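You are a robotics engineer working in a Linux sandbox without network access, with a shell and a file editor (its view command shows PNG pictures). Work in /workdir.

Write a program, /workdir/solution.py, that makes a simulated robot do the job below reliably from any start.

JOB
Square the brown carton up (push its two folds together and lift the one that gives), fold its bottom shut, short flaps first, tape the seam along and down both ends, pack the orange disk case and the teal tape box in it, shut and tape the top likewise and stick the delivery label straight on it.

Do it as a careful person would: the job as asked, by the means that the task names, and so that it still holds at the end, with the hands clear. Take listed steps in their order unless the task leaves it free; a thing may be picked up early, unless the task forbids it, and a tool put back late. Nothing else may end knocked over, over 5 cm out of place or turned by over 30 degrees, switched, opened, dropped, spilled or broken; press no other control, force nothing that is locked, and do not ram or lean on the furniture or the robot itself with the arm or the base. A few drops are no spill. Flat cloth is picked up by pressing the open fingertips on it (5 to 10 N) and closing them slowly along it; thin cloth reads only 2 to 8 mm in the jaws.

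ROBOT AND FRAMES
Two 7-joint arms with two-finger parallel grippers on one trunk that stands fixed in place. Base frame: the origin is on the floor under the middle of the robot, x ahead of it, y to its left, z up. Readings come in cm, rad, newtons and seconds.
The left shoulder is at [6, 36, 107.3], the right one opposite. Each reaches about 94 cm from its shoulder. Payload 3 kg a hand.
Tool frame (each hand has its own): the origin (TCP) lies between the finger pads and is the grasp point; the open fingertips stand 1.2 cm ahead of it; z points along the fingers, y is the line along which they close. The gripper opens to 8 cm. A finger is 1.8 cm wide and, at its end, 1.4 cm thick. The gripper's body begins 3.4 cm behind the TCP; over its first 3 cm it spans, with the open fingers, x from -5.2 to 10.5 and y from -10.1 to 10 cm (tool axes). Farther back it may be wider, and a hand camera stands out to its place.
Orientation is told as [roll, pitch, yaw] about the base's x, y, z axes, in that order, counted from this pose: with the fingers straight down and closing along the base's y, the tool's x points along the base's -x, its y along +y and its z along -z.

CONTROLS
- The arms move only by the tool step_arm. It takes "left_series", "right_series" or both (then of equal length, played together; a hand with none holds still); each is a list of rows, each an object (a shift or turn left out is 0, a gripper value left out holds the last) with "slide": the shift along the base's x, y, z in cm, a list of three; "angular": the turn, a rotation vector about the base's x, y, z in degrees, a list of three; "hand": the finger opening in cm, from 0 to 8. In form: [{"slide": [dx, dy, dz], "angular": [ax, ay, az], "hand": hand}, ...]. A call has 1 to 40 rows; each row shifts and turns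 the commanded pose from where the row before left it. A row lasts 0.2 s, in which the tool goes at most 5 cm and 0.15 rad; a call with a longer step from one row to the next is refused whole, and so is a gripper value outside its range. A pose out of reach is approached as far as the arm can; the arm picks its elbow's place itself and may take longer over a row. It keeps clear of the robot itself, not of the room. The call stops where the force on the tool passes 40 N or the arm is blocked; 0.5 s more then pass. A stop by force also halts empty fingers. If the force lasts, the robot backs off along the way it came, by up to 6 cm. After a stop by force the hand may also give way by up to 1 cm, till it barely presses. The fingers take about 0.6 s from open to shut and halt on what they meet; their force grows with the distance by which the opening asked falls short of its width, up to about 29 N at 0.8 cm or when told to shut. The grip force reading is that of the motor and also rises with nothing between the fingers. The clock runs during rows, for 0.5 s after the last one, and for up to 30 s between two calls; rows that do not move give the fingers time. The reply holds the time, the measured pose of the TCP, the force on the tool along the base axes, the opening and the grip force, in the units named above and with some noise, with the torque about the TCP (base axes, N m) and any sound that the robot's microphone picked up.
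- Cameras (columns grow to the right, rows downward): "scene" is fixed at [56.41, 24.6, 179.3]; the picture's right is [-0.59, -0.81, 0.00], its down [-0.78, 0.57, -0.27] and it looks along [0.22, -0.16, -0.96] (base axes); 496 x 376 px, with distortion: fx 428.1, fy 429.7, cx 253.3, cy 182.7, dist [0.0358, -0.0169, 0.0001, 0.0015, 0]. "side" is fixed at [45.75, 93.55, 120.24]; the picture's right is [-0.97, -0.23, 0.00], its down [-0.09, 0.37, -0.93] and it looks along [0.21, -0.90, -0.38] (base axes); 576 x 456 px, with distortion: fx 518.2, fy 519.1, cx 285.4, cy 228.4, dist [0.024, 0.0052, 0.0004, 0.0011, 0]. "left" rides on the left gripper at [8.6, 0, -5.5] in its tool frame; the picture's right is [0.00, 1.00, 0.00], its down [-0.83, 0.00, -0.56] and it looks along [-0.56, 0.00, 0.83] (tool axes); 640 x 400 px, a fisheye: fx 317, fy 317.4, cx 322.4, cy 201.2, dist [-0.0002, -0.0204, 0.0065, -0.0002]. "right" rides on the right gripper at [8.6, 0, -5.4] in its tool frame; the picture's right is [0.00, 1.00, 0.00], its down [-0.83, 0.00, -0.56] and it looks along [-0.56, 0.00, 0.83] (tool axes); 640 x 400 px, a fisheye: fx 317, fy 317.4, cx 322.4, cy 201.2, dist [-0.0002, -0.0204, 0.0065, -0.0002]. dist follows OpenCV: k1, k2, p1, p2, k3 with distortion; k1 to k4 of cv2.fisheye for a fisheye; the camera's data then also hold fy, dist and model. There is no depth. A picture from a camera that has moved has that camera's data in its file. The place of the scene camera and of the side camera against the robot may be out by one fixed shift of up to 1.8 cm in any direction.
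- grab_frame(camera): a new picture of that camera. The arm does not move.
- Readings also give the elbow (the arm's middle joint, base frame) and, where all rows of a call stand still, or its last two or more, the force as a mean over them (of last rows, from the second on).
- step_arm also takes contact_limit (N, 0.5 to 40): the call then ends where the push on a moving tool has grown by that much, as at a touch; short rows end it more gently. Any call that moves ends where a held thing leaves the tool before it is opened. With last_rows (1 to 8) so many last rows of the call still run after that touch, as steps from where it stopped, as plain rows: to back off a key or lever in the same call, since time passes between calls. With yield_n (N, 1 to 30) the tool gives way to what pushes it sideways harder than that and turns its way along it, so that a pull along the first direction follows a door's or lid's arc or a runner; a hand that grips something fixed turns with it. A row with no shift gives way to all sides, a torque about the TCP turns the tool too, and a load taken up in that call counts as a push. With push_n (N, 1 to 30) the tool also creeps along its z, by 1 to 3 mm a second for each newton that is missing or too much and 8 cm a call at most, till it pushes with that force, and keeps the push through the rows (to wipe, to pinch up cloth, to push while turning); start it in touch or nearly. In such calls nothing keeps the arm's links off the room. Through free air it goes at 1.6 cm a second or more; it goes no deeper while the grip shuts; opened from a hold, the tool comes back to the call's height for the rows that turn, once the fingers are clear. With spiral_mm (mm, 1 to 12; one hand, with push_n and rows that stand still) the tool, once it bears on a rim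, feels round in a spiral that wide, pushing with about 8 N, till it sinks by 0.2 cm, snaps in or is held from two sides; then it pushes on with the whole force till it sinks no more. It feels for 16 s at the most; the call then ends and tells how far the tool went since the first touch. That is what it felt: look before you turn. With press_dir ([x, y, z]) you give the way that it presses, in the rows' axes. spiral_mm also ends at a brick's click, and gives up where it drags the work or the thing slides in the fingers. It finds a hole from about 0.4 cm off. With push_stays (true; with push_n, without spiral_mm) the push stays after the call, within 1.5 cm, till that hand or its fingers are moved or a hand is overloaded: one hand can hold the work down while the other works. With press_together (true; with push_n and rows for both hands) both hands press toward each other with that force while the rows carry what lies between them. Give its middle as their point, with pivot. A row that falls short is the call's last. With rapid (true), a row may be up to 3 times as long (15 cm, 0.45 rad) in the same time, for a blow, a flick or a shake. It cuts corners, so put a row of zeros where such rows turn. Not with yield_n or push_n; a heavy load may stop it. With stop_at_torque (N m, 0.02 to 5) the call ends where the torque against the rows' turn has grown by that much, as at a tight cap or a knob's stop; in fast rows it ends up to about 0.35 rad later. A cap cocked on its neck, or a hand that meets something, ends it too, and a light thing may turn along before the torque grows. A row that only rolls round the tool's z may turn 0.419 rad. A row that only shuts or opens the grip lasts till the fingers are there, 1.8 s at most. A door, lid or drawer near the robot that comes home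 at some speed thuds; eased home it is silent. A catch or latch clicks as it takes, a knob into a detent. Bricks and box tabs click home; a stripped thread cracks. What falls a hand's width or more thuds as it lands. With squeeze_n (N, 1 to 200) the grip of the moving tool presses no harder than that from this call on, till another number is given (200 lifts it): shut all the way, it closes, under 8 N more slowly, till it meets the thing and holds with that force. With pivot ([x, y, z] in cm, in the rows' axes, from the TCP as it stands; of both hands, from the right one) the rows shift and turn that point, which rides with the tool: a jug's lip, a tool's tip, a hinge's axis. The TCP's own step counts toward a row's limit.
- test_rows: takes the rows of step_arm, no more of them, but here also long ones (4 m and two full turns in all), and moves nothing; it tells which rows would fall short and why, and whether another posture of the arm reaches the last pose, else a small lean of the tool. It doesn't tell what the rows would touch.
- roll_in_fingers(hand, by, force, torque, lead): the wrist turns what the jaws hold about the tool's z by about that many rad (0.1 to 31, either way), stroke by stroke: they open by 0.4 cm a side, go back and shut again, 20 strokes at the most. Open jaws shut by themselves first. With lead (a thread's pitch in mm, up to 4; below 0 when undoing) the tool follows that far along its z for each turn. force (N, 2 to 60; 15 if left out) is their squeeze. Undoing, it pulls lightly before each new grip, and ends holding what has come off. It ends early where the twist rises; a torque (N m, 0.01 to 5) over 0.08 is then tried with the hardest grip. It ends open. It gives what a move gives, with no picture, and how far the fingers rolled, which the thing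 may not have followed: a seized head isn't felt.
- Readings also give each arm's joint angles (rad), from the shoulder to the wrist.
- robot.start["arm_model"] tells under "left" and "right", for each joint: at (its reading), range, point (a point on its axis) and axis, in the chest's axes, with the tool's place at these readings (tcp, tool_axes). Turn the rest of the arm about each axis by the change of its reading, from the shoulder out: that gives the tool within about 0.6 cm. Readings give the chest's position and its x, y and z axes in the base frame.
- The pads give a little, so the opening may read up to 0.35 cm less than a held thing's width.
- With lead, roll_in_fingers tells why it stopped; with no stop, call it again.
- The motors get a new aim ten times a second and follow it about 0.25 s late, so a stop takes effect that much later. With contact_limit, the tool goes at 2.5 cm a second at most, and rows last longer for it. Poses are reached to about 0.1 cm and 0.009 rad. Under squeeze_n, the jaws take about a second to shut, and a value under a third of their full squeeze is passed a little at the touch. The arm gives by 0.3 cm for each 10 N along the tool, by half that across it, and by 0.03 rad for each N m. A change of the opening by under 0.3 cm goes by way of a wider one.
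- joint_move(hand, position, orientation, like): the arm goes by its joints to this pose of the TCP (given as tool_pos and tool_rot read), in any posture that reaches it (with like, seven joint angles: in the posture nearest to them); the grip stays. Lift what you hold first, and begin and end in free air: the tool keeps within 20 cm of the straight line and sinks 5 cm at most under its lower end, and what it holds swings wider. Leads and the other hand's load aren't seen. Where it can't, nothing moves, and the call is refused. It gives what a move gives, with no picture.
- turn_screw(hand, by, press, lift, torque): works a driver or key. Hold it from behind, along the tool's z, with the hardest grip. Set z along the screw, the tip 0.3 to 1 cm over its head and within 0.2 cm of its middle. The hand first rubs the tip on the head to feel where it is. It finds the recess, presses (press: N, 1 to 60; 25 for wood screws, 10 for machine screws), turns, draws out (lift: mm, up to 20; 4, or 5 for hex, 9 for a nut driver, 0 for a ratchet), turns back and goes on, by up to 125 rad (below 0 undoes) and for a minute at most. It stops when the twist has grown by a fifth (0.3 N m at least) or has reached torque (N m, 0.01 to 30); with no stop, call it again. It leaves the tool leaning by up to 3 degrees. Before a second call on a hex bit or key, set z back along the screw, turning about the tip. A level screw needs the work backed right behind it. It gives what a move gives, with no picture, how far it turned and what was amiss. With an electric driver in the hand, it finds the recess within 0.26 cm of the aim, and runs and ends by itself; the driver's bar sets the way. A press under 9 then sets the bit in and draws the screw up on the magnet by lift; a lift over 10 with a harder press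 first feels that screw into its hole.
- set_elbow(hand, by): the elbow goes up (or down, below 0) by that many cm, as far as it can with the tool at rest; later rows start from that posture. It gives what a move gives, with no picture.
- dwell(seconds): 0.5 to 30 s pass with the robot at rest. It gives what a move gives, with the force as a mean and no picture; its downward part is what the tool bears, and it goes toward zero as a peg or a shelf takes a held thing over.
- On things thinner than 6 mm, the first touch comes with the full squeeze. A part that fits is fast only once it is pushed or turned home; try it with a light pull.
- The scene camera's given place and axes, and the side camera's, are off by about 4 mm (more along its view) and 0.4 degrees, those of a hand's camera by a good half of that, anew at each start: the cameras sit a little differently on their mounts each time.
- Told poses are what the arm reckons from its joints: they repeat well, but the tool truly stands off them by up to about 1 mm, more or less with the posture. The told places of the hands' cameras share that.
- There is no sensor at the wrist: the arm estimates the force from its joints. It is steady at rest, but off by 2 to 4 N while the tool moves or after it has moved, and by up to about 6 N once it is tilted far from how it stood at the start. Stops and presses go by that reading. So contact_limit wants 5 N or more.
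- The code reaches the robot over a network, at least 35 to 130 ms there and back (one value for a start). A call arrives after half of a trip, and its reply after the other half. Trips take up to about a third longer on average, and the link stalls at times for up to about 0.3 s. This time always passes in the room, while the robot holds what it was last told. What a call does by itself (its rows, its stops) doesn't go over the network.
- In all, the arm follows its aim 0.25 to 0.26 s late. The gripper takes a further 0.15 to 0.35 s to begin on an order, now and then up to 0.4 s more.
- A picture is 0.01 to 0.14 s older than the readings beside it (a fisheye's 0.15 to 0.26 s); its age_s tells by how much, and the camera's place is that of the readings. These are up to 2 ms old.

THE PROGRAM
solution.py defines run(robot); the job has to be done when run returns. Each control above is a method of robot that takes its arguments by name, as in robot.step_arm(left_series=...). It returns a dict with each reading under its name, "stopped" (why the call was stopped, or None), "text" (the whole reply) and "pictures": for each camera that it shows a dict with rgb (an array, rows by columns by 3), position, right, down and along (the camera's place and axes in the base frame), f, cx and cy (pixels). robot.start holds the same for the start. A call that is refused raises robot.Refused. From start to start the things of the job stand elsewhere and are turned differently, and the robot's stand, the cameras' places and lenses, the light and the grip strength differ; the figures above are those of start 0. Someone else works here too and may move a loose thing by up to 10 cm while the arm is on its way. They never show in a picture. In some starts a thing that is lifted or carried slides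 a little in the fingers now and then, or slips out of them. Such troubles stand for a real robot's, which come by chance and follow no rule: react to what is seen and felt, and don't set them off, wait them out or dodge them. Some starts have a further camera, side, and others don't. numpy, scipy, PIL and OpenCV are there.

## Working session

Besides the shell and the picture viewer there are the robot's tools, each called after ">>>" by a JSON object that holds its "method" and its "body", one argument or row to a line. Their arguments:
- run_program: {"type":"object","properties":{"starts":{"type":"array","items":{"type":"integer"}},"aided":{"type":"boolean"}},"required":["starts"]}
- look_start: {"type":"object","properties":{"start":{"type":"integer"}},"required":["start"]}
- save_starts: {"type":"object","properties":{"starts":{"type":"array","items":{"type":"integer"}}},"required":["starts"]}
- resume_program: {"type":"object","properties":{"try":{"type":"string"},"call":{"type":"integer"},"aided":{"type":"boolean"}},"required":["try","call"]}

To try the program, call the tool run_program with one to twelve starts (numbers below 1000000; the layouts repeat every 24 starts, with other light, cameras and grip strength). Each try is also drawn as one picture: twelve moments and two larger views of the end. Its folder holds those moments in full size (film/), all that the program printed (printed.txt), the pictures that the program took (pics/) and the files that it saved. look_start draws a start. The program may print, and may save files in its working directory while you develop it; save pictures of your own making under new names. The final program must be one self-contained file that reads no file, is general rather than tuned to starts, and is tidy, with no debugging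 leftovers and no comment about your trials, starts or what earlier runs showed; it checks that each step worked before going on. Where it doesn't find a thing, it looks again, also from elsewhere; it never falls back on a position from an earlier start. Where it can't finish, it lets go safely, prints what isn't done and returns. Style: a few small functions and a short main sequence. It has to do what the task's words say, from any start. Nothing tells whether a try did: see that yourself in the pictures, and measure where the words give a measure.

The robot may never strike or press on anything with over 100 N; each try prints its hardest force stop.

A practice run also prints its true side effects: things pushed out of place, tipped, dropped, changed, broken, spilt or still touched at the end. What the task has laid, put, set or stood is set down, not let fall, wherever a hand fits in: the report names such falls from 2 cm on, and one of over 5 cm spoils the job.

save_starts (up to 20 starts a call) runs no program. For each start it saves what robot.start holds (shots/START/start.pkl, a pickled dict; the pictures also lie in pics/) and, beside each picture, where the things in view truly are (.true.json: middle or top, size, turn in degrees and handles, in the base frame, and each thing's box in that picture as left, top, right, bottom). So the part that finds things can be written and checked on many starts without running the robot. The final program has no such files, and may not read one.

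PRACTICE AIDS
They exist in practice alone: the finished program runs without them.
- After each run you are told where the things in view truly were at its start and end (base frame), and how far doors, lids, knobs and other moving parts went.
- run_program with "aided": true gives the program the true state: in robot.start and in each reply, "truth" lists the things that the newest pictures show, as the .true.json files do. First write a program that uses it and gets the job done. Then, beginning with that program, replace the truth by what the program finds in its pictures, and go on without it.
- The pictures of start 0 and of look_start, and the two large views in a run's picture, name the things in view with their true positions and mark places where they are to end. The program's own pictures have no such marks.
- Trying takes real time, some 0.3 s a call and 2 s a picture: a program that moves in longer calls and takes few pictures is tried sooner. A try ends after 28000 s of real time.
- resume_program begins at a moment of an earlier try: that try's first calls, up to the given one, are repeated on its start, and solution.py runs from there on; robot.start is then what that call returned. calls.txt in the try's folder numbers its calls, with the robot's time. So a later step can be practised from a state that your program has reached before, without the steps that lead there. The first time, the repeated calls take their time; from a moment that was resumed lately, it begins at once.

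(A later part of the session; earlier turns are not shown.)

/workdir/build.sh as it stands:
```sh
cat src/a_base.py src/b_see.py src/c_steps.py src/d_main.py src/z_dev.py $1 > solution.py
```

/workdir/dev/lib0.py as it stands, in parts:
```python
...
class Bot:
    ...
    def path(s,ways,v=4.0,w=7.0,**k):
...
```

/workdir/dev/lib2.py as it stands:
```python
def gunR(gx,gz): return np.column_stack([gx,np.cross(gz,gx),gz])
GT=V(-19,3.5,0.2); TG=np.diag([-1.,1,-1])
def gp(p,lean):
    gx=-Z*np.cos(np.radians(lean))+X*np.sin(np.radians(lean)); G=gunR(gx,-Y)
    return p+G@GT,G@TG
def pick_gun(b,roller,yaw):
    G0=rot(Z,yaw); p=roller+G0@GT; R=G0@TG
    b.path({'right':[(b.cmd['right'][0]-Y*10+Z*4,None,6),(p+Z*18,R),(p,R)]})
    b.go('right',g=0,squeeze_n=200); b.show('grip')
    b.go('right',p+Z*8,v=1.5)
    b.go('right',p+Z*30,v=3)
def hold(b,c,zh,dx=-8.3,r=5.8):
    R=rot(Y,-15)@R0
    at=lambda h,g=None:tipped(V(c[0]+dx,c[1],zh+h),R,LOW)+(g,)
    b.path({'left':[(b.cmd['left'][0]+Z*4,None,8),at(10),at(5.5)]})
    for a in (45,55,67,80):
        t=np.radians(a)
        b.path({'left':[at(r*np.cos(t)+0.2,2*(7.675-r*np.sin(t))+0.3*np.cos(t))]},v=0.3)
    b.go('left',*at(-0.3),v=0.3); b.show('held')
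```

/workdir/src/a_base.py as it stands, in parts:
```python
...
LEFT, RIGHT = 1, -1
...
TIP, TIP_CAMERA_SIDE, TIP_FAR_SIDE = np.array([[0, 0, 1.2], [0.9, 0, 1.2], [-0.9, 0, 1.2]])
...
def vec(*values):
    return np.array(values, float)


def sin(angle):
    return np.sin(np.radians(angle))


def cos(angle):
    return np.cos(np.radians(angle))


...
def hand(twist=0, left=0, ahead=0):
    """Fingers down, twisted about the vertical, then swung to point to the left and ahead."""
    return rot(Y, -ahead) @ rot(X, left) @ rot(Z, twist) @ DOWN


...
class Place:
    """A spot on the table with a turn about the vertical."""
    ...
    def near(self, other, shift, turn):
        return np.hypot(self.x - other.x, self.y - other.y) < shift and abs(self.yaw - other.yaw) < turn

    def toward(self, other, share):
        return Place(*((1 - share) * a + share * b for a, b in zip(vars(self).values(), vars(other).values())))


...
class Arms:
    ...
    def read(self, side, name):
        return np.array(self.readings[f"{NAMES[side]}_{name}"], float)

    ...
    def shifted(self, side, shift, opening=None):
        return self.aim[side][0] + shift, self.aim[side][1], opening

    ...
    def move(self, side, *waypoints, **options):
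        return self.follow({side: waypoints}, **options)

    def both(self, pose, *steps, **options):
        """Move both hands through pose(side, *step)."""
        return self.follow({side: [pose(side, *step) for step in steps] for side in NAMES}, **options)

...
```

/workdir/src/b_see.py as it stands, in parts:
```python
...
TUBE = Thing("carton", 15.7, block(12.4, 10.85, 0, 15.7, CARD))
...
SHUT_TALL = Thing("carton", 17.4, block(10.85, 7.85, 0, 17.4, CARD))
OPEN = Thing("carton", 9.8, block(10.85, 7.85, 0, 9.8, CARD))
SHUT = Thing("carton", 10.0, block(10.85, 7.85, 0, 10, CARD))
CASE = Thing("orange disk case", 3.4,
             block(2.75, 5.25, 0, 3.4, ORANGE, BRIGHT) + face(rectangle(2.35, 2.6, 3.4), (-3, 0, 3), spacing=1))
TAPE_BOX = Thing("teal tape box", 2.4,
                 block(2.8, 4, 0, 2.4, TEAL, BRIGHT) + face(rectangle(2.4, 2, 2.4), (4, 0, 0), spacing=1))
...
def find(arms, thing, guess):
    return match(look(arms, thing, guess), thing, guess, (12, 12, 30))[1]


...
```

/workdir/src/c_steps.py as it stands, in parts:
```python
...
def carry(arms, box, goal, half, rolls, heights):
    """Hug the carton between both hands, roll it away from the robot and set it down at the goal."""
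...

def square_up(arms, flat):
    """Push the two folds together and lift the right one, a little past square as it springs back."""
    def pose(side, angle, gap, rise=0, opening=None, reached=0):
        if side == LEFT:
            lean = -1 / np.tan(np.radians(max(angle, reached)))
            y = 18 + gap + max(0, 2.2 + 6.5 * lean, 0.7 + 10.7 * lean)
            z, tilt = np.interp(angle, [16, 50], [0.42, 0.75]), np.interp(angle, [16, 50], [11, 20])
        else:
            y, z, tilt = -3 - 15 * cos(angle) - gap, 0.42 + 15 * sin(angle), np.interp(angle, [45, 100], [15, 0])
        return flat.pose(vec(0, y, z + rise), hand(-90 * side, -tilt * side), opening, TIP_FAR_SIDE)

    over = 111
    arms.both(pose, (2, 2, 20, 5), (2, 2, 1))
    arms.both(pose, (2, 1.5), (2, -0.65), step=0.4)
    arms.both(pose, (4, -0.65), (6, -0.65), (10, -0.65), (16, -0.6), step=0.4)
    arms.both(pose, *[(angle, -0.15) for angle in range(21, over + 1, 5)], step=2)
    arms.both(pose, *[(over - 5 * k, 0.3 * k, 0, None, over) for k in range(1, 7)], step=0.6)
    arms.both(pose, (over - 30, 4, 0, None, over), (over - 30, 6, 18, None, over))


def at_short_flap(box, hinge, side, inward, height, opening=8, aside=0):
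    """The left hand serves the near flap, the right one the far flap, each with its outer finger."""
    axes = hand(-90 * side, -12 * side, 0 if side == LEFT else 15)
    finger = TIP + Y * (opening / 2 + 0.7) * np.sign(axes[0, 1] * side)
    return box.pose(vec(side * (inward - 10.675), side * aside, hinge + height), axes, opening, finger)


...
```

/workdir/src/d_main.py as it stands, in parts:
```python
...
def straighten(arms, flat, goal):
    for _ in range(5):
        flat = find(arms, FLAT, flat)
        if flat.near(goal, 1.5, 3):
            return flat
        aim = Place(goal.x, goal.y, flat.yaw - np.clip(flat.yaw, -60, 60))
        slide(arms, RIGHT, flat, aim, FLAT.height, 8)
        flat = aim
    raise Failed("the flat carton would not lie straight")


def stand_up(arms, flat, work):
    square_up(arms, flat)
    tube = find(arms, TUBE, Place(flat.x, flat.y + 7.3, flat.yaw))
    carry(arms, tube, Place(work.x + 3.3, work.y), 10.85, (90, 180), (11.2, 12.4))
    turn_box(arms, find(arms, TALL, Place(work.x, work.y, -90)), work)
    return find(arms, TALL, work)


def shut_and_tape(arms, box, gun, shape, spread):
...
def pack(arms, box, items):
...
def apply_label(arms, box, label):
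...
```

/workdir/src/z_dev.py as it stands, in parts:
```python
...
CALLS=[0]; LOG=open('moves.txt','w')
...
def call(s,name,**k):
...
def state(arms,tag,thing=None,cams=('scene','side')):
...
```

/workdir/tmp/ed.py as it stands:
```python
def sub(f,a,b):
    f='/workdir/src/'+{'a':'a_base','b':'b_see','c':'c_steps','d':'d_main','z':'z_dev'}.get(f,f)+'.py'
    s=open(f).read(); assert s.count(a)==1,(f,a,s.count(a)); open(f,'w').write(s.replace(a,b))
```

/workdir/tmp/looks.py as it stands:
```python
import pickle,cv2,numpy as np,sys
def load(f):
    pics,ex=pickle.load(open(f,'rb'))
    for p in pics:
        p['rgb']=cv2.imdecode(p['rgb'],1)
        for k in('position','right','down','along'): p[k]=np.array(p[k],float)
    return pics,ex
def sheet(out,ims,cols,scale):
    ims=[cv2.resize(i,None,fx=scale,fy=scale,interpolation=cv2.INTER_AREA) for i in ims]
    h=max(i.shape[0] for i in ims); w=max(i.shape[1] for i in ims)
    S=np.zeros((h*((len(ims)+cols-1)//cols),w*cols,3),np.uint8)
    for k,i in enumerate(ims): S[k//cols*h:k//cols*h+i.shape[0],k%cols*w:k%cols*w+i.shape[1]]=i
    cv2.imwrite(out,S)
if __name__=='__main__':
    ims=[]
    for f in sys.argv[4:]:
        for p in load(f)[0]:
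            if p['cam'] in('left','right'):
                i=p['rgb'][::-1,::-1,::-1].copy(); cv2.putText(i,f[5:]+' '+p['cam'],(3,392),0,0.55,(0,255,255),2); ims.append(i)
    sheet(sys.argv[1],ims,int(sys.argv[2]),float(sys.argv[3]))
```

>>> {"method": "resume_program", "body": {
  "try": "030_start14",
  "call": 56,
  "aided": true
}}

```text
start 14: the program ran to its end; ended at 118 s after 16 calls; force stops 1, the hardest at 49 N; side effects: delivery right is still touched; picture: runs/031_start14/film.png
truly, at the start (base frame, cm): brown carton middle [70.3, -3.3, 75.2], turned -100.0 degrees; orange disk case middle [57.4, 18.0, 76.7], turned -9.0 degrees; brown carton inside top [66.2, -2.5, 82.8], turned -100.0 degrees; teal tape box middle [70.2, 26.7, 76.2], turned 119.0 degrees; delivery label middle [89.5, 17.5, 82.5], turned -90.0 degrees; brown carton back bottom flap middle [59.2, -16.5, 76.1], turned to 0.0 degrees (shut 90.0, open 0.0); brown carton right bottom flap middle [59.0, -19.5, 75.4], turned to -0.0 degrees (shut 90.0, open 0.0); brown carton back wall middle [67.7, -18.0, 76.1], turned to 178.0 degrees (shut 90.0, open 0.0); brown carton right wall middle [67.1, -21.0, 75.4], turned to 2.0 degrees (shut 90.0, open 0.0); brown carton front bottom flap middle [61.8, -1.8, 75.2], turned to 0.0 degrees (shut 90.0, open 0.0); brown carton left bottom flap middle [62.7, 1.1, 75.8], turned to 0.0 degrees (shut 90.0, open 0.0); label feeder middle [92.1, 17.5, 78.7], turned -90.0 degrees; brown carton left wall middle [70.9, -0.3, 75.8], turned to 2.0 degrees (shut 90.0, open 0.0); brown carton back top flap middle [76.2, -19.6, 76.1], turned to 0.0 degrees (shut 90.0, open 0.0); brown carton right top flap middle [75.2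, -22.5, 75.4], turned to -0.0 degrees (shut 90.0, open 0.0); brown carton left top flap middle [79.0, -1.8, 75.8], turned to 0.0 degrees (shut 90.0, open 0.0)
truly, at the end (base frame, cm): brown carton middle [66.0, 1.3, 75.2], turned -92.0 degrees; orange disk case middle [58.8, 29.5, 76.7], turned -9.0 degrees; brown carton inside top [61.8, 1.5, 82.8], turned -92.0 degrees; teal tape box middle [60.5, 40.4, 76.2], turned 120.0 degrees; delivery label middle [89.5, 17.5, 82.5], turned -90.0 degrees; brown carton right wall middle [65.8, -4.0, 80.8], turned to 135.0 degrees (shut 90.0, open 0.0); brown carton back wall middle [66.4, 11.9, 86.1], turned to 45.0 degrees (shut 90.0, open 0.0); brown carton right top flap middle [74.1, -4.3, 80.8], turned to -0.0 degrees (shut 90.0, open 0.0); brown carton right bottom flap middle [57.6, -3.7, 80.8], turned to -0.0 degrees (shut 90.0, open 0.0); brown carton back top flap middle [75.0, 11.6, 86.1], turned to 0.0 degrees (shut 90.0, open 0.0); brown carton back bottom flap middle [57.8, 12.2, 86.1], turned to 0.0 degrees (shut 90.0, open 0.0); brown carton front top flap middle [74.7, 1.0, 75.2], turned to 0.3 degrees (shut 90.0, open 0.0); brown carton front bottom flap middle [57.4, 1.6, 75.2], turned to 0.1 degrees (shut 90.0, open 0.0); brown carton left wall middle [66.6, 17.2, 80.5], turned to 135.0 degrees (shut 90.0, open 0.0); brown carton left bottom flap middle [58.4, 17.5, 80.5], turned to 0.0 degrees (shut 90.0, open 0.0); brown carton left top flap middle [74.8, 16.9, 80.5], turned to 0.0 degrees (shut 90.0, open 0.0)
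truly, parts that move: brown carton back bottom flap turns from 90 (shut) to 0 (open) degrees: 0 at the start, 0 to 0 on the way, 0 at the end; brown carton right bottom flap turns from 90 (shut) to 0 (open) degrees: -0 at the start, -0 to -0 on the way, -0 at the end; brown carton back wall turns from 90 (shut) to 0 (open) degrees: 178 at the start, 45 to 178 on the way, 45 at the end; brown carton right wall turns from 90 (shut) to 0 (open) degrees: 2 at the start, 2 to 135 on the way, 135 at the end; brown carton front bottom flap turns from 90 (shut) to 0 (open) degrees: 0 at the start, 0 to 0.1 on the way, 0.1 at the end; brown carton left bottom flap turns from 90 (shut) to 0 (open) degrees: 0 at the start, 0 to 0 on the way, 0 at the end; brown carton left wall turns from 90 (shut) to 0 (open) degrees: 2 at the start, 2 to 135 on the way, 135 at the end; brown carton back top flap turns from 90 (shut) to 0 (open) degrees: 0 at the start, 0 to 0 on the way, 0 at the end
100 #6 65.67 3.18 -1.9 z 7.73 th 100.4  FL [ 0.2  7.9 -0.9] FR [-5.  -1.5 28. ]
110 #9 65.73 4.23 -1.9 z 7.57 th 113.2  FL [-0.5  4.8 -1.5] FR [-0.8  3.8 24.2]
120 #12 65.60 3.74 -2.1 z 6.00 th 131.3  FL [-0.2 -1.3 -0.3] FR [1.1 0.6 3.5]
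130 #15 65.69 5.11 -2.0 z 5.65 th 135.0  FL [-1.6 -0.1 -0.6] FR [-2.9 -7.2 13.2]
   STOP job 786 stopped in row 5 (right hand): the force on the tool passed its limit at 49 N (the readings are from after the stop); the commanded pose is now the me
FAILED stopped in row 5 (right hand): the force on the tool passed its limit at 49 N (the readings are from after the stop); the commanded pose is now the measured one ['job:786', 'both:153', 'follow:145'] [-0.48, 0.456, 0.527, 1.995, 0.176, 0.764, -1.733] [0.714, 0.705, -0.204, 1.569, 0.18, 0.876, -1.094]
```

```bash
cd /workdir; cat > ex/sq.py <<'E'
def job(arms):
    flat=Place(65.3,-5.6,-2)
    def pose(side, angle, gap, opening=None, rise=0):
        if side == LEFT:
            away = np.interp(angle, [110, 130], [0, 1]) if gap < 0 or angle > 60 else 0
            if gap>=0 and angle>60: away=1
            lean = -1 / np.tan(np.radians(min(angle, 110)))
            y = 18 + gap + max(0, 2.2 + 6.5 * lean)
            z, tilt = np.interp(angle, [16, 50], [0.42, 0.75]), np.interp(angle, [16, 50], [11, 20])
            y, z = y + away * (35 - y), z + 14 * away
        else:
            y, z, tilt = -3 - 15 * cos(angle) - gap, 0.42 + 15 * sin(angle), np.interp(angle, [45, 100], [15, 0])
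        return flat.pose(vec(0, y, z + rise), hand(-90 * side, -tilt * side), opening, TIP_FAR_SIDE)
    arms.both(pose, (2, 2, 5, 20), (2, 2, 5, 1))
    arms.both(pose, (2, 1.5), (2, -0.65), step=0.4)
    arms.both(pose, (4, -0.65), (6, -0.65), (10, -0.65), (16, -0.6), step=0.4)
    arms.both(pose, *[(angle, -0.15) for angle in range(20, 91, 5)], step=2); state(arms,90,TUBE)
    for a in (105,120,135):
        arms.both(pose, *[(angle, -0.15) for angle in range(a-10, a+1, 5)], step=2); state(arms,a,TUBE)
    arms.call('dwell',seconds=15); state(arms,'held',TUBE)
    arms.both(pose, *[(angle, 0) for angle in range(130, 104, -5)], step=2); state(arms,105,TUBE)
    arms.both(pose, (100,0,None,0.2),(95,0,None,0.5),(90,0,None,1),(90,0,None,4), step=1); state(arms,'free',TUBE)
    arms.both(pose, (85,6,8,14))
    arms.call('dwell',seconds=15); state(arms,'later',TUBE)
    find(arms,TUBE,Place(65.3,2))
E
sh build.sh ex/sq.py
```

```text
(no output)
```

>>> {"method": "resume_program", "body": {
  "try": "030_start14",
  "call": 56,
  "aided": true
}}

```text
start 14: the program ran to its end; ended at 160 s after 33 calls; force stops 0; side effects: none; picture: runs/032_start14/film.png
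truly, at the start (base frame, cm): brown carton middle [70.3, -3.3, 75.2], turned -100.0 degrees; orange disk case middle [57.4, 18.0, 76.7], turned -9.0 degrees; brown carton inside top [66.2, -2.5, 82.8], turned -100.0 degrees; teal tape box middle [70.2, 26.7, 76.2], turned 119.0 degrees; delivery label middle [89.5, 17.5, 82.5], turned -90.0 degrees; brown carton back bottom flap middle [59.2, -16.5, 76.1], turned to 0.0 degrees (shut 90.0, open 0.0); brown carton right bottom flap middle [59.0, -19.5, 75.4], turned to -0.0 degrees (shut 90.0, open 0.0); brown carton back wall middle [67.7, -18.0, 76.1], turned to 178.0 degrees (shut 90.0, open 0.0); brown carton right wall middle [67.1, -21.0, 75.4], turned to 2.0 degrees (shut 90.0, open 0.0); brown carton front bottom flap middle [61.8, -1.8, 75.2], turned to 0.0 degrees (shut 90.0, open 0.0); brown carton left bottom flap middle [62.7, 1.1, 75.8], turned to 0.0 degrees (shut 90.0, open 0.0); label feeder middle [92.1, 17.5, 78.7], turned -90.0 degrees; brown carton left wall middle [70.9, -0.3, 75.8], turned to 2.0 degrees (shut 90.0, open 0.0); brown carton back top flap middle [76.2, -19.6, 76.1], turned to 0.0 degrees (shut 90.0, open 0.0); brown carton right top flap middle [75.2, -22.5, 75.4], turned to -0.0 degrees (shut 90.0, open 0.0); brown carton left top flap middle [79.0, -1.8, 75.8], turned to 0.0 degrees (shut 90.0, open 0.0)
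truly, at the end (base frame, cm): brown carton middle [65.5, 1.5, 75.2], turned -92.0 degrees; orange disk case middle [58.8, 29.5, 76.7], turned -9.0 degrees; teal tape box middle [60.5, 40.4, 76.2], turned 120.0 degrees; delivery label middle [89.5, 17.5, 82.5], turned -90.0 degrees; brown carton back bottom flap middle [56.9, 2.5, 90.5], turned to 0.0 degrees (shut 90.0, open 0.0); brown carton back wall middle [65.5, 2.2, 90.5], turned to 87.4 degrees (shut 90.0, open 0.0); brown carton right bottom flap middle [56.9, -8.5, 82.8], turned to -0.0 degrees (shut 90.0, open 0.0); brown carton left bottom flap middle [57.6, 12.8, 82.9], turned to -0.0 degrees (shut 90.0, open 0.0); brown carton right wall middle [65.1, -8.8, 82.9], turned to 92.6 degrees (shut 90.0, open 0.0); brown carton left wall middle [65.9, 12.5, 82.9], turned to 92.6 degrees (shut 90.0, open 0.0); brown carton back top flap middle [74.1, 1.9, 90.5], turned to 0.0 degrees (shut 90.0, open 0.0); brown carton right top flap middle [73.4, -9.1, 82.9], turned to -0.0 degrees (shut 90.0, open 0.0); brown carton left top flap middle [74.1, 12.2, 82.9], turned to -0.0 degrees (shut 90.0, open 0.0); brown carton front bottom flap middle [56.9, 1.8, 75.2], turned to 0.1 degrees (shut 90.0, open 0.0); brown carton front top flap middle [74.1, 1.2, 75.2], turned to 0.1 degrees (shut 90.0, open 0.0)
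truly, parts that move: brown carton back bottom flap turns from 90 (shut) to 0 (open) degrees: 0 at the start, 0 to 0 on the way, 0 at the end; brown carton right bottom flap turns from 90 (shut) to 0 (open) degrees: -0 at the start, -0 to -0 on the way, -0 at the end; brown carton back wall turns from 90 (shut) to 0 (open) degrees: 178 at the start, 45 to 178 on the way, 87.4 at the end; brown carton right wall turns from 90 (shut) to 0 (open) degrees: 2 at the start, 2 to 135 on the way, 92.6 at the end; brown carton front bottom flap turns from 90 (shut) to 0 (open) degrees: 0 at the start, 0 to 0.1 on the way, 0.1 at the end; brown carton left bottom flap turns from 90 (shut) to 0 (open) degrees: 0 at the start, 0 to 0 on the way, -0 at the end; brown carton left wall turns from 90 (shut) to 0 (open) degrees: 2 at the start, 2 to 135 on the way, 92.6 at the end; brown carton back top flap turns from 90 (shut) to 0 (open) degrees: 0 at the start, 0 to 0 on the way, 0 at the end
90 #6 65.65 1.78 -2.2 z 7.86 th 90.1  FL [-1.4  3.8  3.3] FR [-0.6 -4.2  1.3]
105 #9 65.64 3.35 -2.2 z 7.75 th 109.9  FL [-1.4  1.2 -0.8] FR [-1.1 -2.   0.6]
120 #12 65.65 5.76 -2.1 z 6.80 th 120.8  FL [-0.3 -1.6  0. ] FR [1.7 1.6 5. ]
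135 #15 65.71 7.28 -2.0 z 5.65 th 135.0  FL [-1.8 -0.1 -0.3] FR [-2.2 -1.9  5.7]
held #18 65.73 7.29 -2.1 z 5.65 th 135.0  FL [-1.1  0.1 -0.3] FR [-1.4 -1.8  5.2]
105 #21 65.57 3.64 -2.0 z 7.55 th 106.4  FL [-1.2 -0.2 -0.2] FR [-2.   0.1 -0.5]
free #24 65.51 1.85 -2.0 z 7.86 th 92.6  FL [-0.9 -0.3 -1.1] FR [ 0.1 -0.6 -1.7]
later #28 65.51 1.85 -2.0 z 7.86 th 92.6  FL [-0.9 -0.6 -0.6] FR [ 0.2  1.4 -1.2]
1 #33 TUBE 65.8 1.6 -0 s0.33 e 0.30 -0.25 1.8 z 7.86 th 92.6 
DONE []
```

```bash
cd /workdir; python3 - <<'E'
import sys,re; sys.path.insert(0,'tmp')
from ed import sub
s=open('src/c_steps.py').read()
a=s.index('def square_up'); b=s.index('def at_short_flap')
s=s[:a]+'''def square_up(arms, flat):
    """Push the two folds together, lift the right one and hold it far past square, as it springs back."""
    def pose(side, angle, gap, rise=0, opening=None):
        if side == LEFT:
            y = 18 + gap + np.interp(angle, [71, 110, 130], [0, 4.6, 17])
            z, tilt = np.interp(angle, [16, 50, 110, 130], [0.42, 0.75, 0.75, 16]), np.interp(angle, [16, 50], [11, 20])
        else:
            y, z, tilt = -3 - 15 * cos(angle) - gap, 0.42 + 15 * sin(angle), np.interp(angle, [45, 100], [15, 0])
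        return flat.pose(vec(0, y, z + rise), hand(-90 * side, -tilt * side), opening, TIP_FAR_SIDE)

    arms.both(pose, (2, 2, 20, 5), (2, 2, 1))
    arms.both(pose, (2, 1.5), (2, -0.65), step=0.4)
    arms.both(pose, (4, -0.65), (6, -0.65), (10, -0.65), (16, -0.6), step=0.4)
    arms.both(pose, *[(angle, -0.15) for angle in range(20, 136, 5)], step=2)
    arms.call("dwell", seconds=13)
    arms.move(RIGHT, *[pose(RIGHT, angle, 0, max(0, 10.5 - angle / 10)) for angle in range(130, 89, -5)], step=1.5)
    arms.move(RIGHT, arms.shifted(RIGHT, Z * 12))


'''+s[b:]
open('src/c_steps.py','w').write(s)
sub('d','flat.near(goal, 1.5, 3)','flat.near(goal, 1.5, 6)')
E
cat > ex/r1.py <<'E'
def job(arms):
    gun=Place(70.9,-40.7,2); label=Place(89.9,17.3,1); items={CASE:Place(59,29.5),TAPE_BOX:Place(60,41)}; work=Place(65,-10); flat=Place(65.3,-5.6,-2)
    box = stand_up(arms, flat, work)
    box = shut_and_tape(arms, box, gun, SHUT_TALL, spread=False)
    carry(arms, box, work, 7.85, (0, 180), (11.6, 5.95))
    box = pack(arms, find(arms, OPEN, work), items)
    box = shut_and_tape(arms, box, gun, SHUT, spread=True)
    apply_label(arms, box, label)
E
sh build.sh ex/r1.py
```

```text
(no output)
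```

>>> {"method": "resume_program", "body": {
  "try": "030_start14",
  "call": 56,
  "aided": true
}}

```text
start 14: the program ran to its end; ended at 193 s after 37 calls; force stops 0; side effects: delivery left bottom is still touched; delivery right bottom is still touched; picture: runs/033_start14/film.png
truly, at the start (base frame, cm): brown carton middle [70.3, -3.3, 75.2], turned -100.0 degrees; orange disk case middle [57.4, 18.0, 76.7], turned -9.0 degrees; brown carton inside top [66.2, -2.5, 82.8], turned -100.0 degrees; teal tape box middle [70.2, 26.7, 76.2], turned 119.0 degrees; delivery label middle [89.5, 17.5, 82.5], turned -90.0 degrees; brown carton back bottom flap middle [59.2, -16.5, 76.1], turned to 0.0 degrees (shut 90.0, open 0.0); brown carton right bottom flap middle [59.0, -19.5, 75.4], turned to -0.0 degrees (shut 90.0, open 0.0); brown carton back wall middle [67.7, -18.0, 76.1], turned to 178.0 degrees (shut 90.0, open 0.0); brown carton right wall middle [67.1, -21.0, 75.4], turned to 2.0 degrees (shut 90.0, open 0.0); brown carton front bottom flap middle [61.8, -1.8, 75.2], turned to 0.0 degrees (shut 90.0, open 0.0); brown carton left bottom flap middle [62.7, 1.1, 75.8], turned to 0.0 degrees (shut 90.0, open 0.0); label feeder middle [92.1, 17.5, 78.7], turned -90.0 degrees; brown carton left wall middle [70.9, -0.3, 75.8], turned to 2.0 degrees (shut 90.0, open 0.0); brown carton back top flap middle [76.2, -19.6, 76.1], turned to 0.0 degrees (shut 90.0, open 0.0); brown carton right top flap middle [75.2, -22.5, 75.4], turned to -0.0 degrees (shut 90.0, open 0.0); brown carton left top flap middle [79.0, -1.8, 75.8], turned to 0.0 degrees (shut 90.0, open 0.0)
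truly, at the end (base frame, cm): brown carton middle [64.7, -18.5, 87.4], turned 3.0 degrees; orange disk case middle [58.8, 29.5, 76.7], turned -9.0 degrees; brown carton inside top [64.2, -10.8, 91.6], turned 3.0 degrees; teal tape box middle [60.5, 40.4, 76.2], turned 120.0 degrees; delivery label middle [89.5, 17.5, 82.5], turned -90.0 degrees; brown carton right bottom flap middle [74.0, -10.1, 95.1], turned to 32.8 degrees (shut 90.0, open 0.0); brown carton left bottom flap middle [56.3, -11.6, 95.3], turned to 24.1 degrees (shut 90.0, open 0.0); brown carton left wall middle [54.8, -11.4, 87.4], turned to 80.8 degrees (shut 90.0, open 0.0); brown carton right wall middle [76.1, -10.2, 87.5], turned to 80.8 degrees (shut 90.0, open 0.0); brown carton back bottom flap middle [66.1, -3.0, 96.1], turned to -3.1 degrees (shut 90.0, open 0.0); brown carton front bottom flap middle [64.7, -18.6, 96.1], turned to -1.4 degrees (shut 90.0, open 0.0); brown carton back wall middle [66.2, -3.2, 87.4], turned to 99.2 degrees (shut 90.0, open 0.0); brown carton left top flap middle [54.8, -11.4, 79.1], turned to -0.0 degrees (shut 90.0, open 0.0); brown carton right top flap middle [76.1, -10.3, 79.2], turned to -0.0 degrees (shut 90.0, open 0.0); brown carton back top flap middle [66.2, -3.3, 78.8], turned to 1.2 degrees (shut 90.0, open 0.0); brown carton front top flap middle [64.7, -18.5, 78.8], turned to 0.4 degrees (shut 90.0, open 0.0)
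truly, parts that move: brown carton back bottom flap turns from 90 (shut) to 0 (open) degrees: 0 at the start, -3.1 to 0 on the way, -3.1 at the end; brown carton right bottom flap turns from 90 (shut) to 0 (open) degrees: -0 at the start, -0 to 32.8 on the way, 32.8 at the end; brown carton back wall turns from 90 (shut) to 0 (open) degrees: 178 at the start, 45 to 178 on the way, 99.2 at the end; brown carton right wall turns from 90 (shut) to 0 (open) degrees: 2 at the start, 2 to 135 on the way, 80.8 at the end; brown carton front bottom flap turns from 90 (shut) to 0 (open) degrees: 0 at the start, -2.1 to 0.3 on the way, -1.4 at the end; brown carton left bottom flap turns from 90 (shut) to 0 (open) degrees: 0 at the start, 0 to 24.1 on the way, 24.1 at the end; brown carton left wall turns from 90 (shut) to 0 (open) degrees: 2 at the start, 2 to 135 on the way, 80.8 at the end; brown carton back top flap turns from 90 (shut) to 0 (open) degrees: 0 at the start, 0 to 1.2 on the way, 1.2 at the end
1 #12 TUBE 65.8 1.6 -0 s0.34 e 0.29 -0.14 1.5 z 7.87 th 92.2 
2 #22 TALL 63.2 -10.3 -104 s0.18 e -1.73 -0.34 -13.4 z 12.40 th 90.3 
3 #35 TALL 67.4 -9.5 6 s0.17 e 1.80 0.52 5.4 z 12.40 th 85.0 
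FAILED a hand fell short of its pose ['job:770', 'shut_and_tape:621', 'fold_short_flaps:441', 'both:153', 'follow:145'] [0.215, 0.387, 0.586, 1.955, -0.089, 0.712, -0.75] [0.152, 0.656, 0.213, 1.477, 0.002, 0.702, -1.299]
```

```bash
cd /workdir; cut -c1-200 runs/033_start14/moves.txt | tail -22; python3 tmp/looks.py tmp/a.png 2 1 runs/033_start14/look0*.pkl
```

```text
#7 square_up:424 t131.4 | l p[66.59 30.38 91.72] F[0.4 -1.1 0.0] o5.0 j0.8 | r p[65.07 -9.63 105.01] F[-0.8 0.8 -0.6] o5.0 j1.1  
#8 take_pictures:323 t134.4 | l p[55.2 15.78 108.94] F[-1.1 -0.2 1.1] o8.01 j1.0 | r p[55.0 -12.39 108.94] F[-2.0 -0.4 1.2] o8.01 j0.9  
#9 take_pictures:324 t135.6 | l p[55.2 15.78 108.94] F[-1.0 -0.4 0.7] o8.01 j1.0 | r p[55.02 -12.38 108.93] F[-2.0 -0.5 1.3] o8.01 j0.9  
#13 carry:382 t142.4 | l p[65.86 15.36 86.2] F[-1.0 0.8 0.5] o5.0 j1.3 | r p[65.06 -11.85 86.25] F[0.3 0.6 2.0] o5.0 j1.7  
#14 carry:383 t143.9 | l p[65.9 13.81 86.18] F[-0.3 4.9 1.0] o5.0 j1.3 | r p[65.17 -10.41 86.28] F[-0.8 -6.1 3.1] o4.97 j1.7  
#15 carry:385 t152.0 | l p[68.36 2.22 88.85] F[-1.5 6.6 -1.1] o5.0 j0.9 | r p[68.37 -22.38 88.95] F[-0.2 -7.2 -0.3] o5.0 j1.6  
#16 carry:386 t154.1 | l p[68.28 3.22 87.87] F[-0.8 -0.3 0.4] o5.0 j0.9 | r p[68.27 -23.3 87.88] F[1.0 -0.2 -0.3] o5.0 j1.6  
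#17 carry:387 t156.1 | l p[68.24 12.18 105.39] F[-0.5 -1.7 -1.2] o5.0 j1.2 | r p[68.35 -32.25 105.43] F[-1.1 -1.5 -1.0] o5.0 j1.7  
#18 take_pictures:323 t161.7 | l p[54.69 3.89 109.03] F[-1.0 0.3 0.0] o8.01 j1.0 | r p[54.67 -24.02 109.1] F[-1.3 1.0 -0.1] o8.01 j1.0  
#19 take_pictures:324 t162.9 | l p[54.73 3.91 109.04] F[-1.2 0.2 0.2] o8.01 j1.0 | r p[54.69 -24.03 109.08] F[-0.6 1.2 -0.5] o8.01 j1.0  
#23 make_room:354 t166.5 | l p[51.93 30.0 108.98] F[-0.9 -1.5 -0.1] o8.01 j1.1 | r p[54.69 -24.05 109.08] F[-0.8 0.5 0.3] o8.01 j1.0  
#24 turn_box:396 t168.9 | l p[51.93 29.98 108.98] F[-1.4 -0.5 0.1] o8.01 j1.1 | r p[57.19 -9.91 97.86] F[-1.1 -0.6 0.3] o5.0 j0.9  
#25 turn_box:397 t170.2 | l p[51.95 30.0 108.97] F[-1.0 -0.7 -0.3] o8.01 j1.1 | r p[57.21 -9.92 97.82] F[-1.3 -0.7 -0.2] o0.32 j0.9  
#26 turn_box:399 t171.4 | l p[51.95 30.0 108.97] F[-0.7 -0.5 0.0] o8.01 j1.1 | r p[57.2 -9.85 99.0] F[-0.8 0.4 -1.8] o0.32 j0.9  
#27 turn_box:400 t175.3 | l p[51.94 30.01 108.98] F[-0.1 -0.6 0.6] o8.01 j1.1 | r p[64.98 -17.68 99.05] F[-1.7 0.9 -0.5] o0.32 j1.0  
#28 turn_box:401 t176.3 | l p[51.94 30.0 108.97] F[-0.3 -0.9 0.2] o8.01 j1.1 | r p[65.03 -17.65 97.87] F[-1.3 -2.2 1.8] o0.32 j0.9  
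#29 turn_box:402 t177.6 | l p[51.95 30.0 108.97] F[-0.3 -0.8 0.4] o8.01 j1.1 | r p[65.02 -17.65 97.86] F[-0.7 -1.5 -0.5] o4.03 j0.9  
#30 turn_box:403 t178.8 | l p[51.96 29.99 108.97] F[-0.5 -0.3 0.5] o8.01 j1.1 | r p[65.05 -17.63 107.84] F[-0.5 0.4 0.3] o4.03 j1.2  
#31 take_pictures:323 t183.5 | l p[54.85 4.15 109.01] F[-2.2 0.2 0.0] o8.01 j1.0 | r p[54.68 -24.12 109.01] F[-1.3 0.0 -0.5] o8.01 j1.0  
#32 take_pictures:324 t184.7 | l p[54.85 4.18 109.01] F[-2.1 -0.4 0.1] o8.01 j1.0 | r p[54.69 -24.11 109.02] F[-1.7 -0.3 -0.4] o8.01 j1.0  
#36 fold_short_flaps:440 t189.7 | l p[50.59 -9.76 97.1] F[0.2 -0.3 0.7] o0.0 j0.7 | r p[80.2 -10.19 97.44] F[-1.3 2.1 7.5] o0.0 j0.7  
#37 fold_short_flaps:441 t193.0 | l p[51.07 -9.77 96.73] F[-8.5 -0.5 3.2] o7.91 j0.7 | r p[79.08 -10.23 97.71] F[5.7 0.3 -0.9] o7.84 j0.7  
```

View /workdir/tmp/a.png

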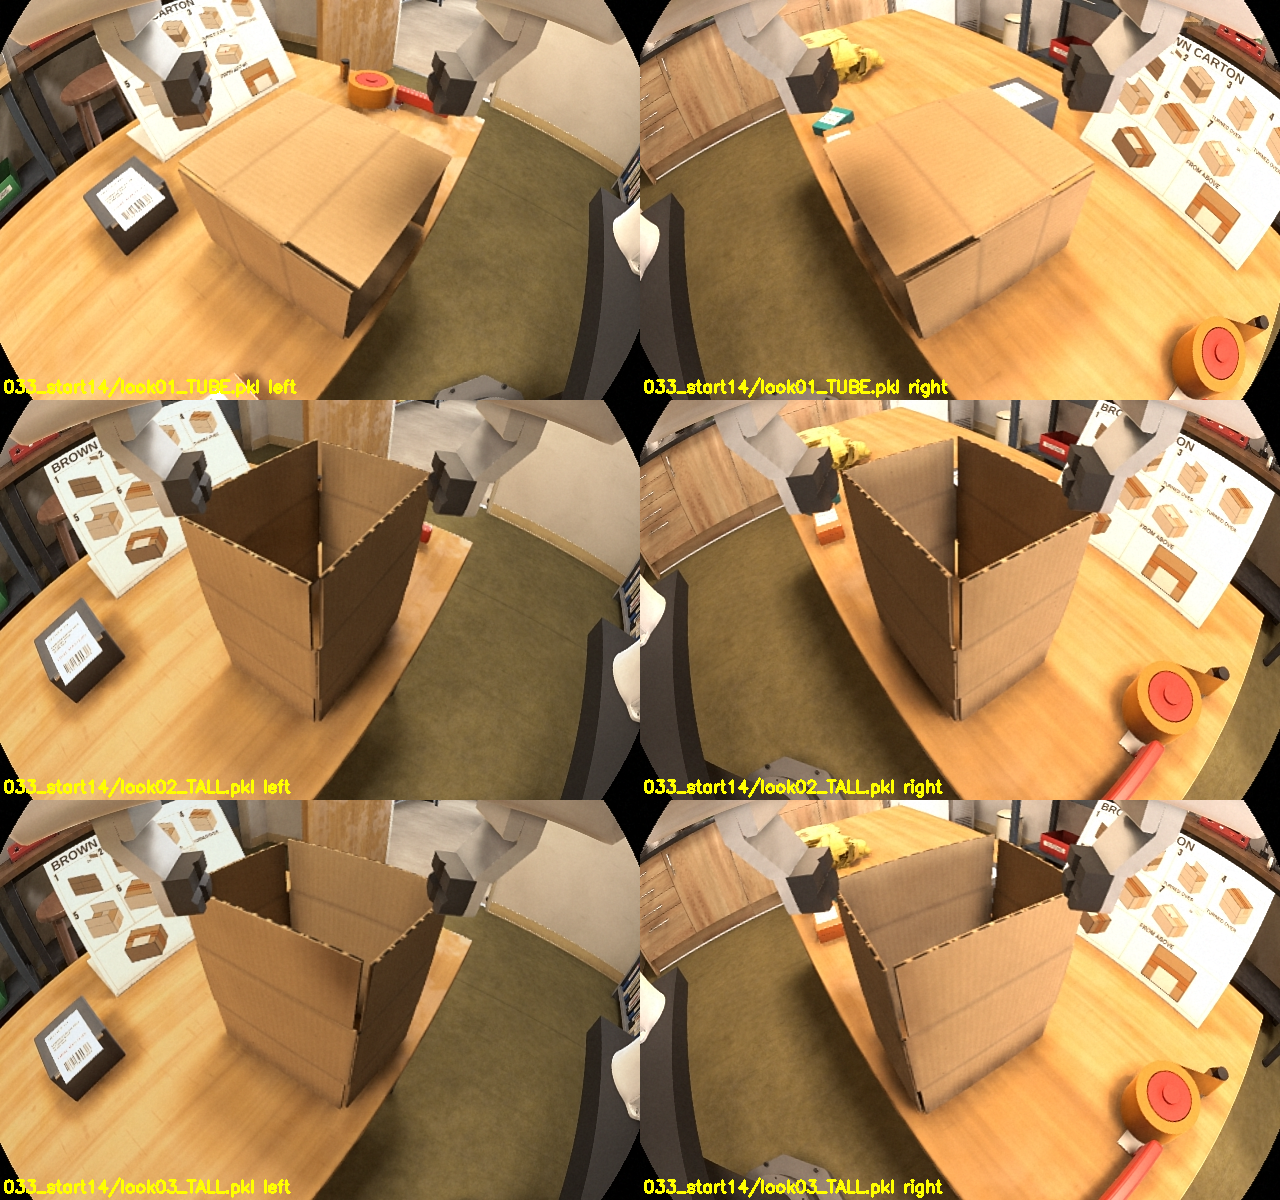

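```bash
cd /workdir; grep -n "^def " dev/lib2.py dev/lib3.py; sed -n '/^def short/,/^def [^s]/p' dev/lib2.py dev/lib3.py; sed -n '/^def run/,$p' runs/016_start14/solution.py | head -40;  grep -n "short" dev/e1[0-7].py | head -20
```

```text
dev/lib2.py:1:def gunR(gx,gz): return np.column_stack([gx,np.cross(gz,gx),gz])
dev/lib2.py:3:def gp(p,lean):
dev/lib2.py:6:def pick_gun(b,roller,yaw):
dev/lib2.py:12:def hold(b,c,zh,dx=-8.3,r=5.8):
dev/lib3.py:3:def sind(a): return np.sin(np.radians(a))
dev/lib3.py:4:def cosd(a): return np.cos(np.radians(a))
dev/lib3.py:5:def hand(twist=0,side=0,ahead=0):
dev/lib3.py:11:def both(b,pose,steps,**k): return b.path({h:[pose(sg,*st) for st in steps] for h,sg in HANDS},**k)
dev/lib3.py:12:def find_box(b,name):
dev/lib3.py:17:def flip(b,box,dest):
dev/lib3.py:27:def spread(b,box):
dev/lib3.py:37:def at_short(box,zh,sg,d,h,g=8,aside=0):
dev/lib3.py:40:def pack(b,box,item,high,floor):
dev/lib3.py:48:def fold_short(b,box,zh):
dev/lib3.py:54:def fold_long(b,box,zh,a0):
dev/lib3.py:62:def hold(b,box,zh,r=5.8):
dev/lib3.py:68:def take_gun(b,gun):
dev/lib3.py:72:def put_gun(b,gun):
dev/lib3.py:76:def tape(b,box,top):
def run(robot):
    b=Bot(robot)
    c,C,th,fl=state(b,'s0'); top=92.4
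    b.go('right',b.cmd['right'][0]-Y*8); hold(b,c,top); state(b,'s1')
    pick_gun(b,V(89.8,-43.4,77.9),2)
    P=lambda x,z:V(c[0]+x,c[1],top+z)
    far=10.85+1.25
    b.path({'right':[gp(P(far+3,8)-Y*10,0),gp(P(far+2,-2),0),gp(P(far+1,-5),0)]},v=3,w=5)
    b.snap('w0','left','side')
    b.go('right',*gp(P(far-0.5,-5),0),v=0.3); b.show('wall')
    b.go('right',*gp(P(far-0.5,0),0),v=0.6); b.show('wall up'); state(b,'w1')
    b.path({'right':[gp(P(10.85+0.85*np.cos(a),1.0*np.sin(a)),0) for a in np.radians([20,40,60,80,90])]},v=0.4); b.show('corner')
    b.go('right',*gp(P(5,1.0),0),v=0.8); b.show('top'); state(b,'w2'); b.snap('w2','left','scene')
    b.go('right',*gp(P(5,5),0),v=0.8); b.show('lifted'); state(b,'w3'); b.snap('w3','left','scene')
    print([ (n,{k:v for k,v in t.items() if k!='box'}) for n,t in b.T.items() if 'tape' in n and 'teal' not in n])
dev/e14.py:4:    fold_short(b,box,9.5); box=find_box(b,'shorts')
```

```bash
cd /workdir; sed -n 17,62p dev/lib3.py; sed -n '/^def run/,$p' runs/015_start14/solution.py | head -40; sed -n '/^def short_flaps/,/^def [^s]/p' runs/015_start14/solution.py
```

```text
def flip(b,box,dest):
    h0,h1,half=11.6,5.95,7.85
    def pose(sg,at,a,h,gap,g=None):
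        tilt=15-35*a/180; R=rot(Y,a)@hand(-90*sg,-sg*(90-tilt))
        return at.pose((0,sg*(half+gap+0.9*abs(sind(tilt))),h),R,g,END)
    both(b,pose,[(box,0,h0+12,10,7),(box,0,h0,6),(box,0,h0,1.5)])
    both(b,pose,[(box,0,h0,-0.25)],v=0.5); b.show('hug')
    both(b,pose,[(box,0,18,-0.25)]+[(dest,a,18,-0.25) for a in range(6,181,6)]+[(dest,180,h1+1,-0.25)],v=2); b.show('turned'); state(b,'f1')
    both(b,pose,[(dest,180,h1-0.05,-0.25),(dest,180,h1,1)],v=0.4)
    both(b,pose,[(dest,180,h1+1,5),(dest,180,h1+18,7)])
def spread(b,box):
    def long(sg,a,lift=0,inset=0,g=None):
        return box.pose((0,sg*(7.5+5.3*sind(a)-inset),9.9+5.3*cosd(a)+lift),hand(-90*sg,-20*sg),g,LOW)
    both(b,long,[(0,9,0,7),(0,4,1.7),(0,0,1.7)])
    both(b,long,[(a,) for a in range(0,101,10)],v=1.5); b.show('long'); state(b,'p0')
    both(b,long,[(70,2,1),(45,6,1),(45,12)])
    short=lambda sg,*a:at_short(box,9.5,sg,*a)
    both(b,short,[(2.2,16,8,10),(2.2,11),(2.2,5.3)])
    both(b,short,[(0,5.3,3.6)]+[(0.9-5.3*sind(a),5.3*cosd(a),3.6) for a in range(12,53,10)],v=1); b.show('short'); state(b,'p1')
    both(b,short,[(-0.5,6,3.6),(0,11,3.6),(0,15,3.6,18)])
def at_short(box,zh,sg,d,h,g=8,aside=0):
    R=hand(-90*sg,-12*sg,0 if sg>0 else 15)
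    return box.pose((-sg*(10.675-d),sg*aside,zh+h),R,g,V(0,(g/2+0.7)*np.sign(R[0,1]*sg),1.2))
def pack(b,box,item,high,floor):
    R=hand(-90,22); grip=high-0.1
    b.path({'left':[item.pose((0,0,21),R,8),item.pose((0,0,grip+3),R)]})
    b.go('left',*item.pose((0,0,grip),R),v=1)
    b.go('left',g=0,squeeze_n=25); b.show('item')
    b.path({'left':[item.pose((0,0,21),R),box.pose((0,1,21),R),box.pose((0,1,17),R)]})
    b.go('left',*box.pose((0,1,floor+grip+0.1),R),v=0.5,contact_limit=7); b.show('in'); state(b,f'in{high}')
    b.go('left',g=7); b.go('left',*box.pose((0,1,14),R),v=1.5); b.go('left',*box.pose((0,1,20),R))
def fold_short(b,box,zh):
    pose=lambda sg,*a:at_short(box,zh,sg,*a)
    both(b,pose,[(-6.3,16,0,14),(-6.3,12,0),(-6.3,4,0)])
    both(b,pose,[(-2.3,4),(-0.9,4),(0.4,3.9),(1.6,3.3),(2.3,2.2),(2.4,0.5),(2.2,-3),(1.6,-3.6)],v=0.7); b.show('deep'); state(b,'fs0')
    b.call('dwell',seconds=5)
    both(b,pose,[(2.2,-3),(2.4,3),(2.4,14)],v=2)
def fold_long(b,box,zh,a0):
    def pose(sg,a,off=0,g=None):
        tilt=np.interp(a,[-45,20],[60,40]); n=0.175+0.9*abs(cosd(tilt+a))+off
        return box.pose((0,sg*(7.675-5.2*sind(a)+n*cosd(a)),zh+5.2*cosd(a)+n*sind(a)),hand(-90*sg,-tilt*sg),g,END)
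    def over(sg,y,h,g=None): return box.pose((0,sg*y,zh+h),hand(-90*sg,-55*sg),g,END)
    both(b,over,[(17,14,7),(17,4)])
    both(b,pose,[(a,) for a in range(a0,91,10)],v=1.2); b.show('long'); state(b,'fl0')
    both(b,pose,[(70,1),(45,2)],v=2); both(b,over,[(16,13)])
def hold(b,box,zh,r=5.8):
def run(robot):
    b=Bot(robot)
    mid,C,th,fl=state(b,'s0')
    mid,C,th,fl=overbend(b,mid,91.8)
    if min(fl[k] for k in fl if k[0] in('left','right') and k[1]=='bottom')>76: long_flaps(b,mid,92.2)
def short_flaps(b,c,zh):
    both(b,[sides(c,20,zh+10,60,8),sides(c,13.5,zh+5,60)])
    both(b,[sides(c,8.1,zh+5,60)],v=1); b.show('in'); state(b,'a0')
    for k,h in enumerate((2.5,0.2,-1.0)):
        both(b,[sides(c,8.1,zh+h,60)],v=0.6); b.show(f'h{h}'); state(b,f'a{k+1}')
    both(b,[sides(c,8.1,zh+3,60),sides(c,20,zh+11,60)],v=1.5); state(b,'a4')
def pinch_yaw(b,c,goal,ztop):
```

```bash
cd /workdir; python3 - <<'E'
import sys,re; sys.path.insert(0,'tmp')
from ed import sub
sub('c','''    outside = -6.3 if spread else -3.5
    arms.both(pose, (outside, 15, 0, 14), (outside, 12, 0), (outside, 4, 0))
    arms.both(pose, (-2.3, 4), (-0.9, 4), (0.4, 3.9), (1.6, 3.3), (2.3, 2.2), (2.4, 0.5), (2.2, -3), (1.6, -3.6),
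              step=0.7)''','''    outside, height = (-6.3, 4) if spread else (-3.5, 6)
    arms.both(pose, (outside, 15, 0, 14), (outside, 12, 0), (outside, height, 0))
    arms.both(pose, (-2.3, 5.6), (-0.9, 6), (0.6, 5.8), (2, 5), (2.4, 3.3), (2.4, 0.5), (2.2, -3), (1.6, -3.6), step=0.7)''')
sub('c','each with its outer finger','each with the finger nearer the middle')
sub('c','''    arms.move(RIGHT, pose(box, 1.2), step=0.6)
    arms.move(RIGHT, *[pose(box.toward(goal, share), 1.2) for share in np.linspace(0, 1, 16)])''','''    arms.move(RIGHT, pose(box, 2.5), step=0.6)
    arms.move(RIGHT, *[pose(box.toward(goal, share), 2.5) for share in np.linspace(0, 1, 16)])''')
sub('z','''        if r['stopped'] and 'as much''','''        open('texts.txt','a').write(f"#{CALLS[0]} {r['text']}\\n")
        if r['stopped'] and 'as much''')
E
sh build.sh ex/r1.py
```

```text
(no output)
```

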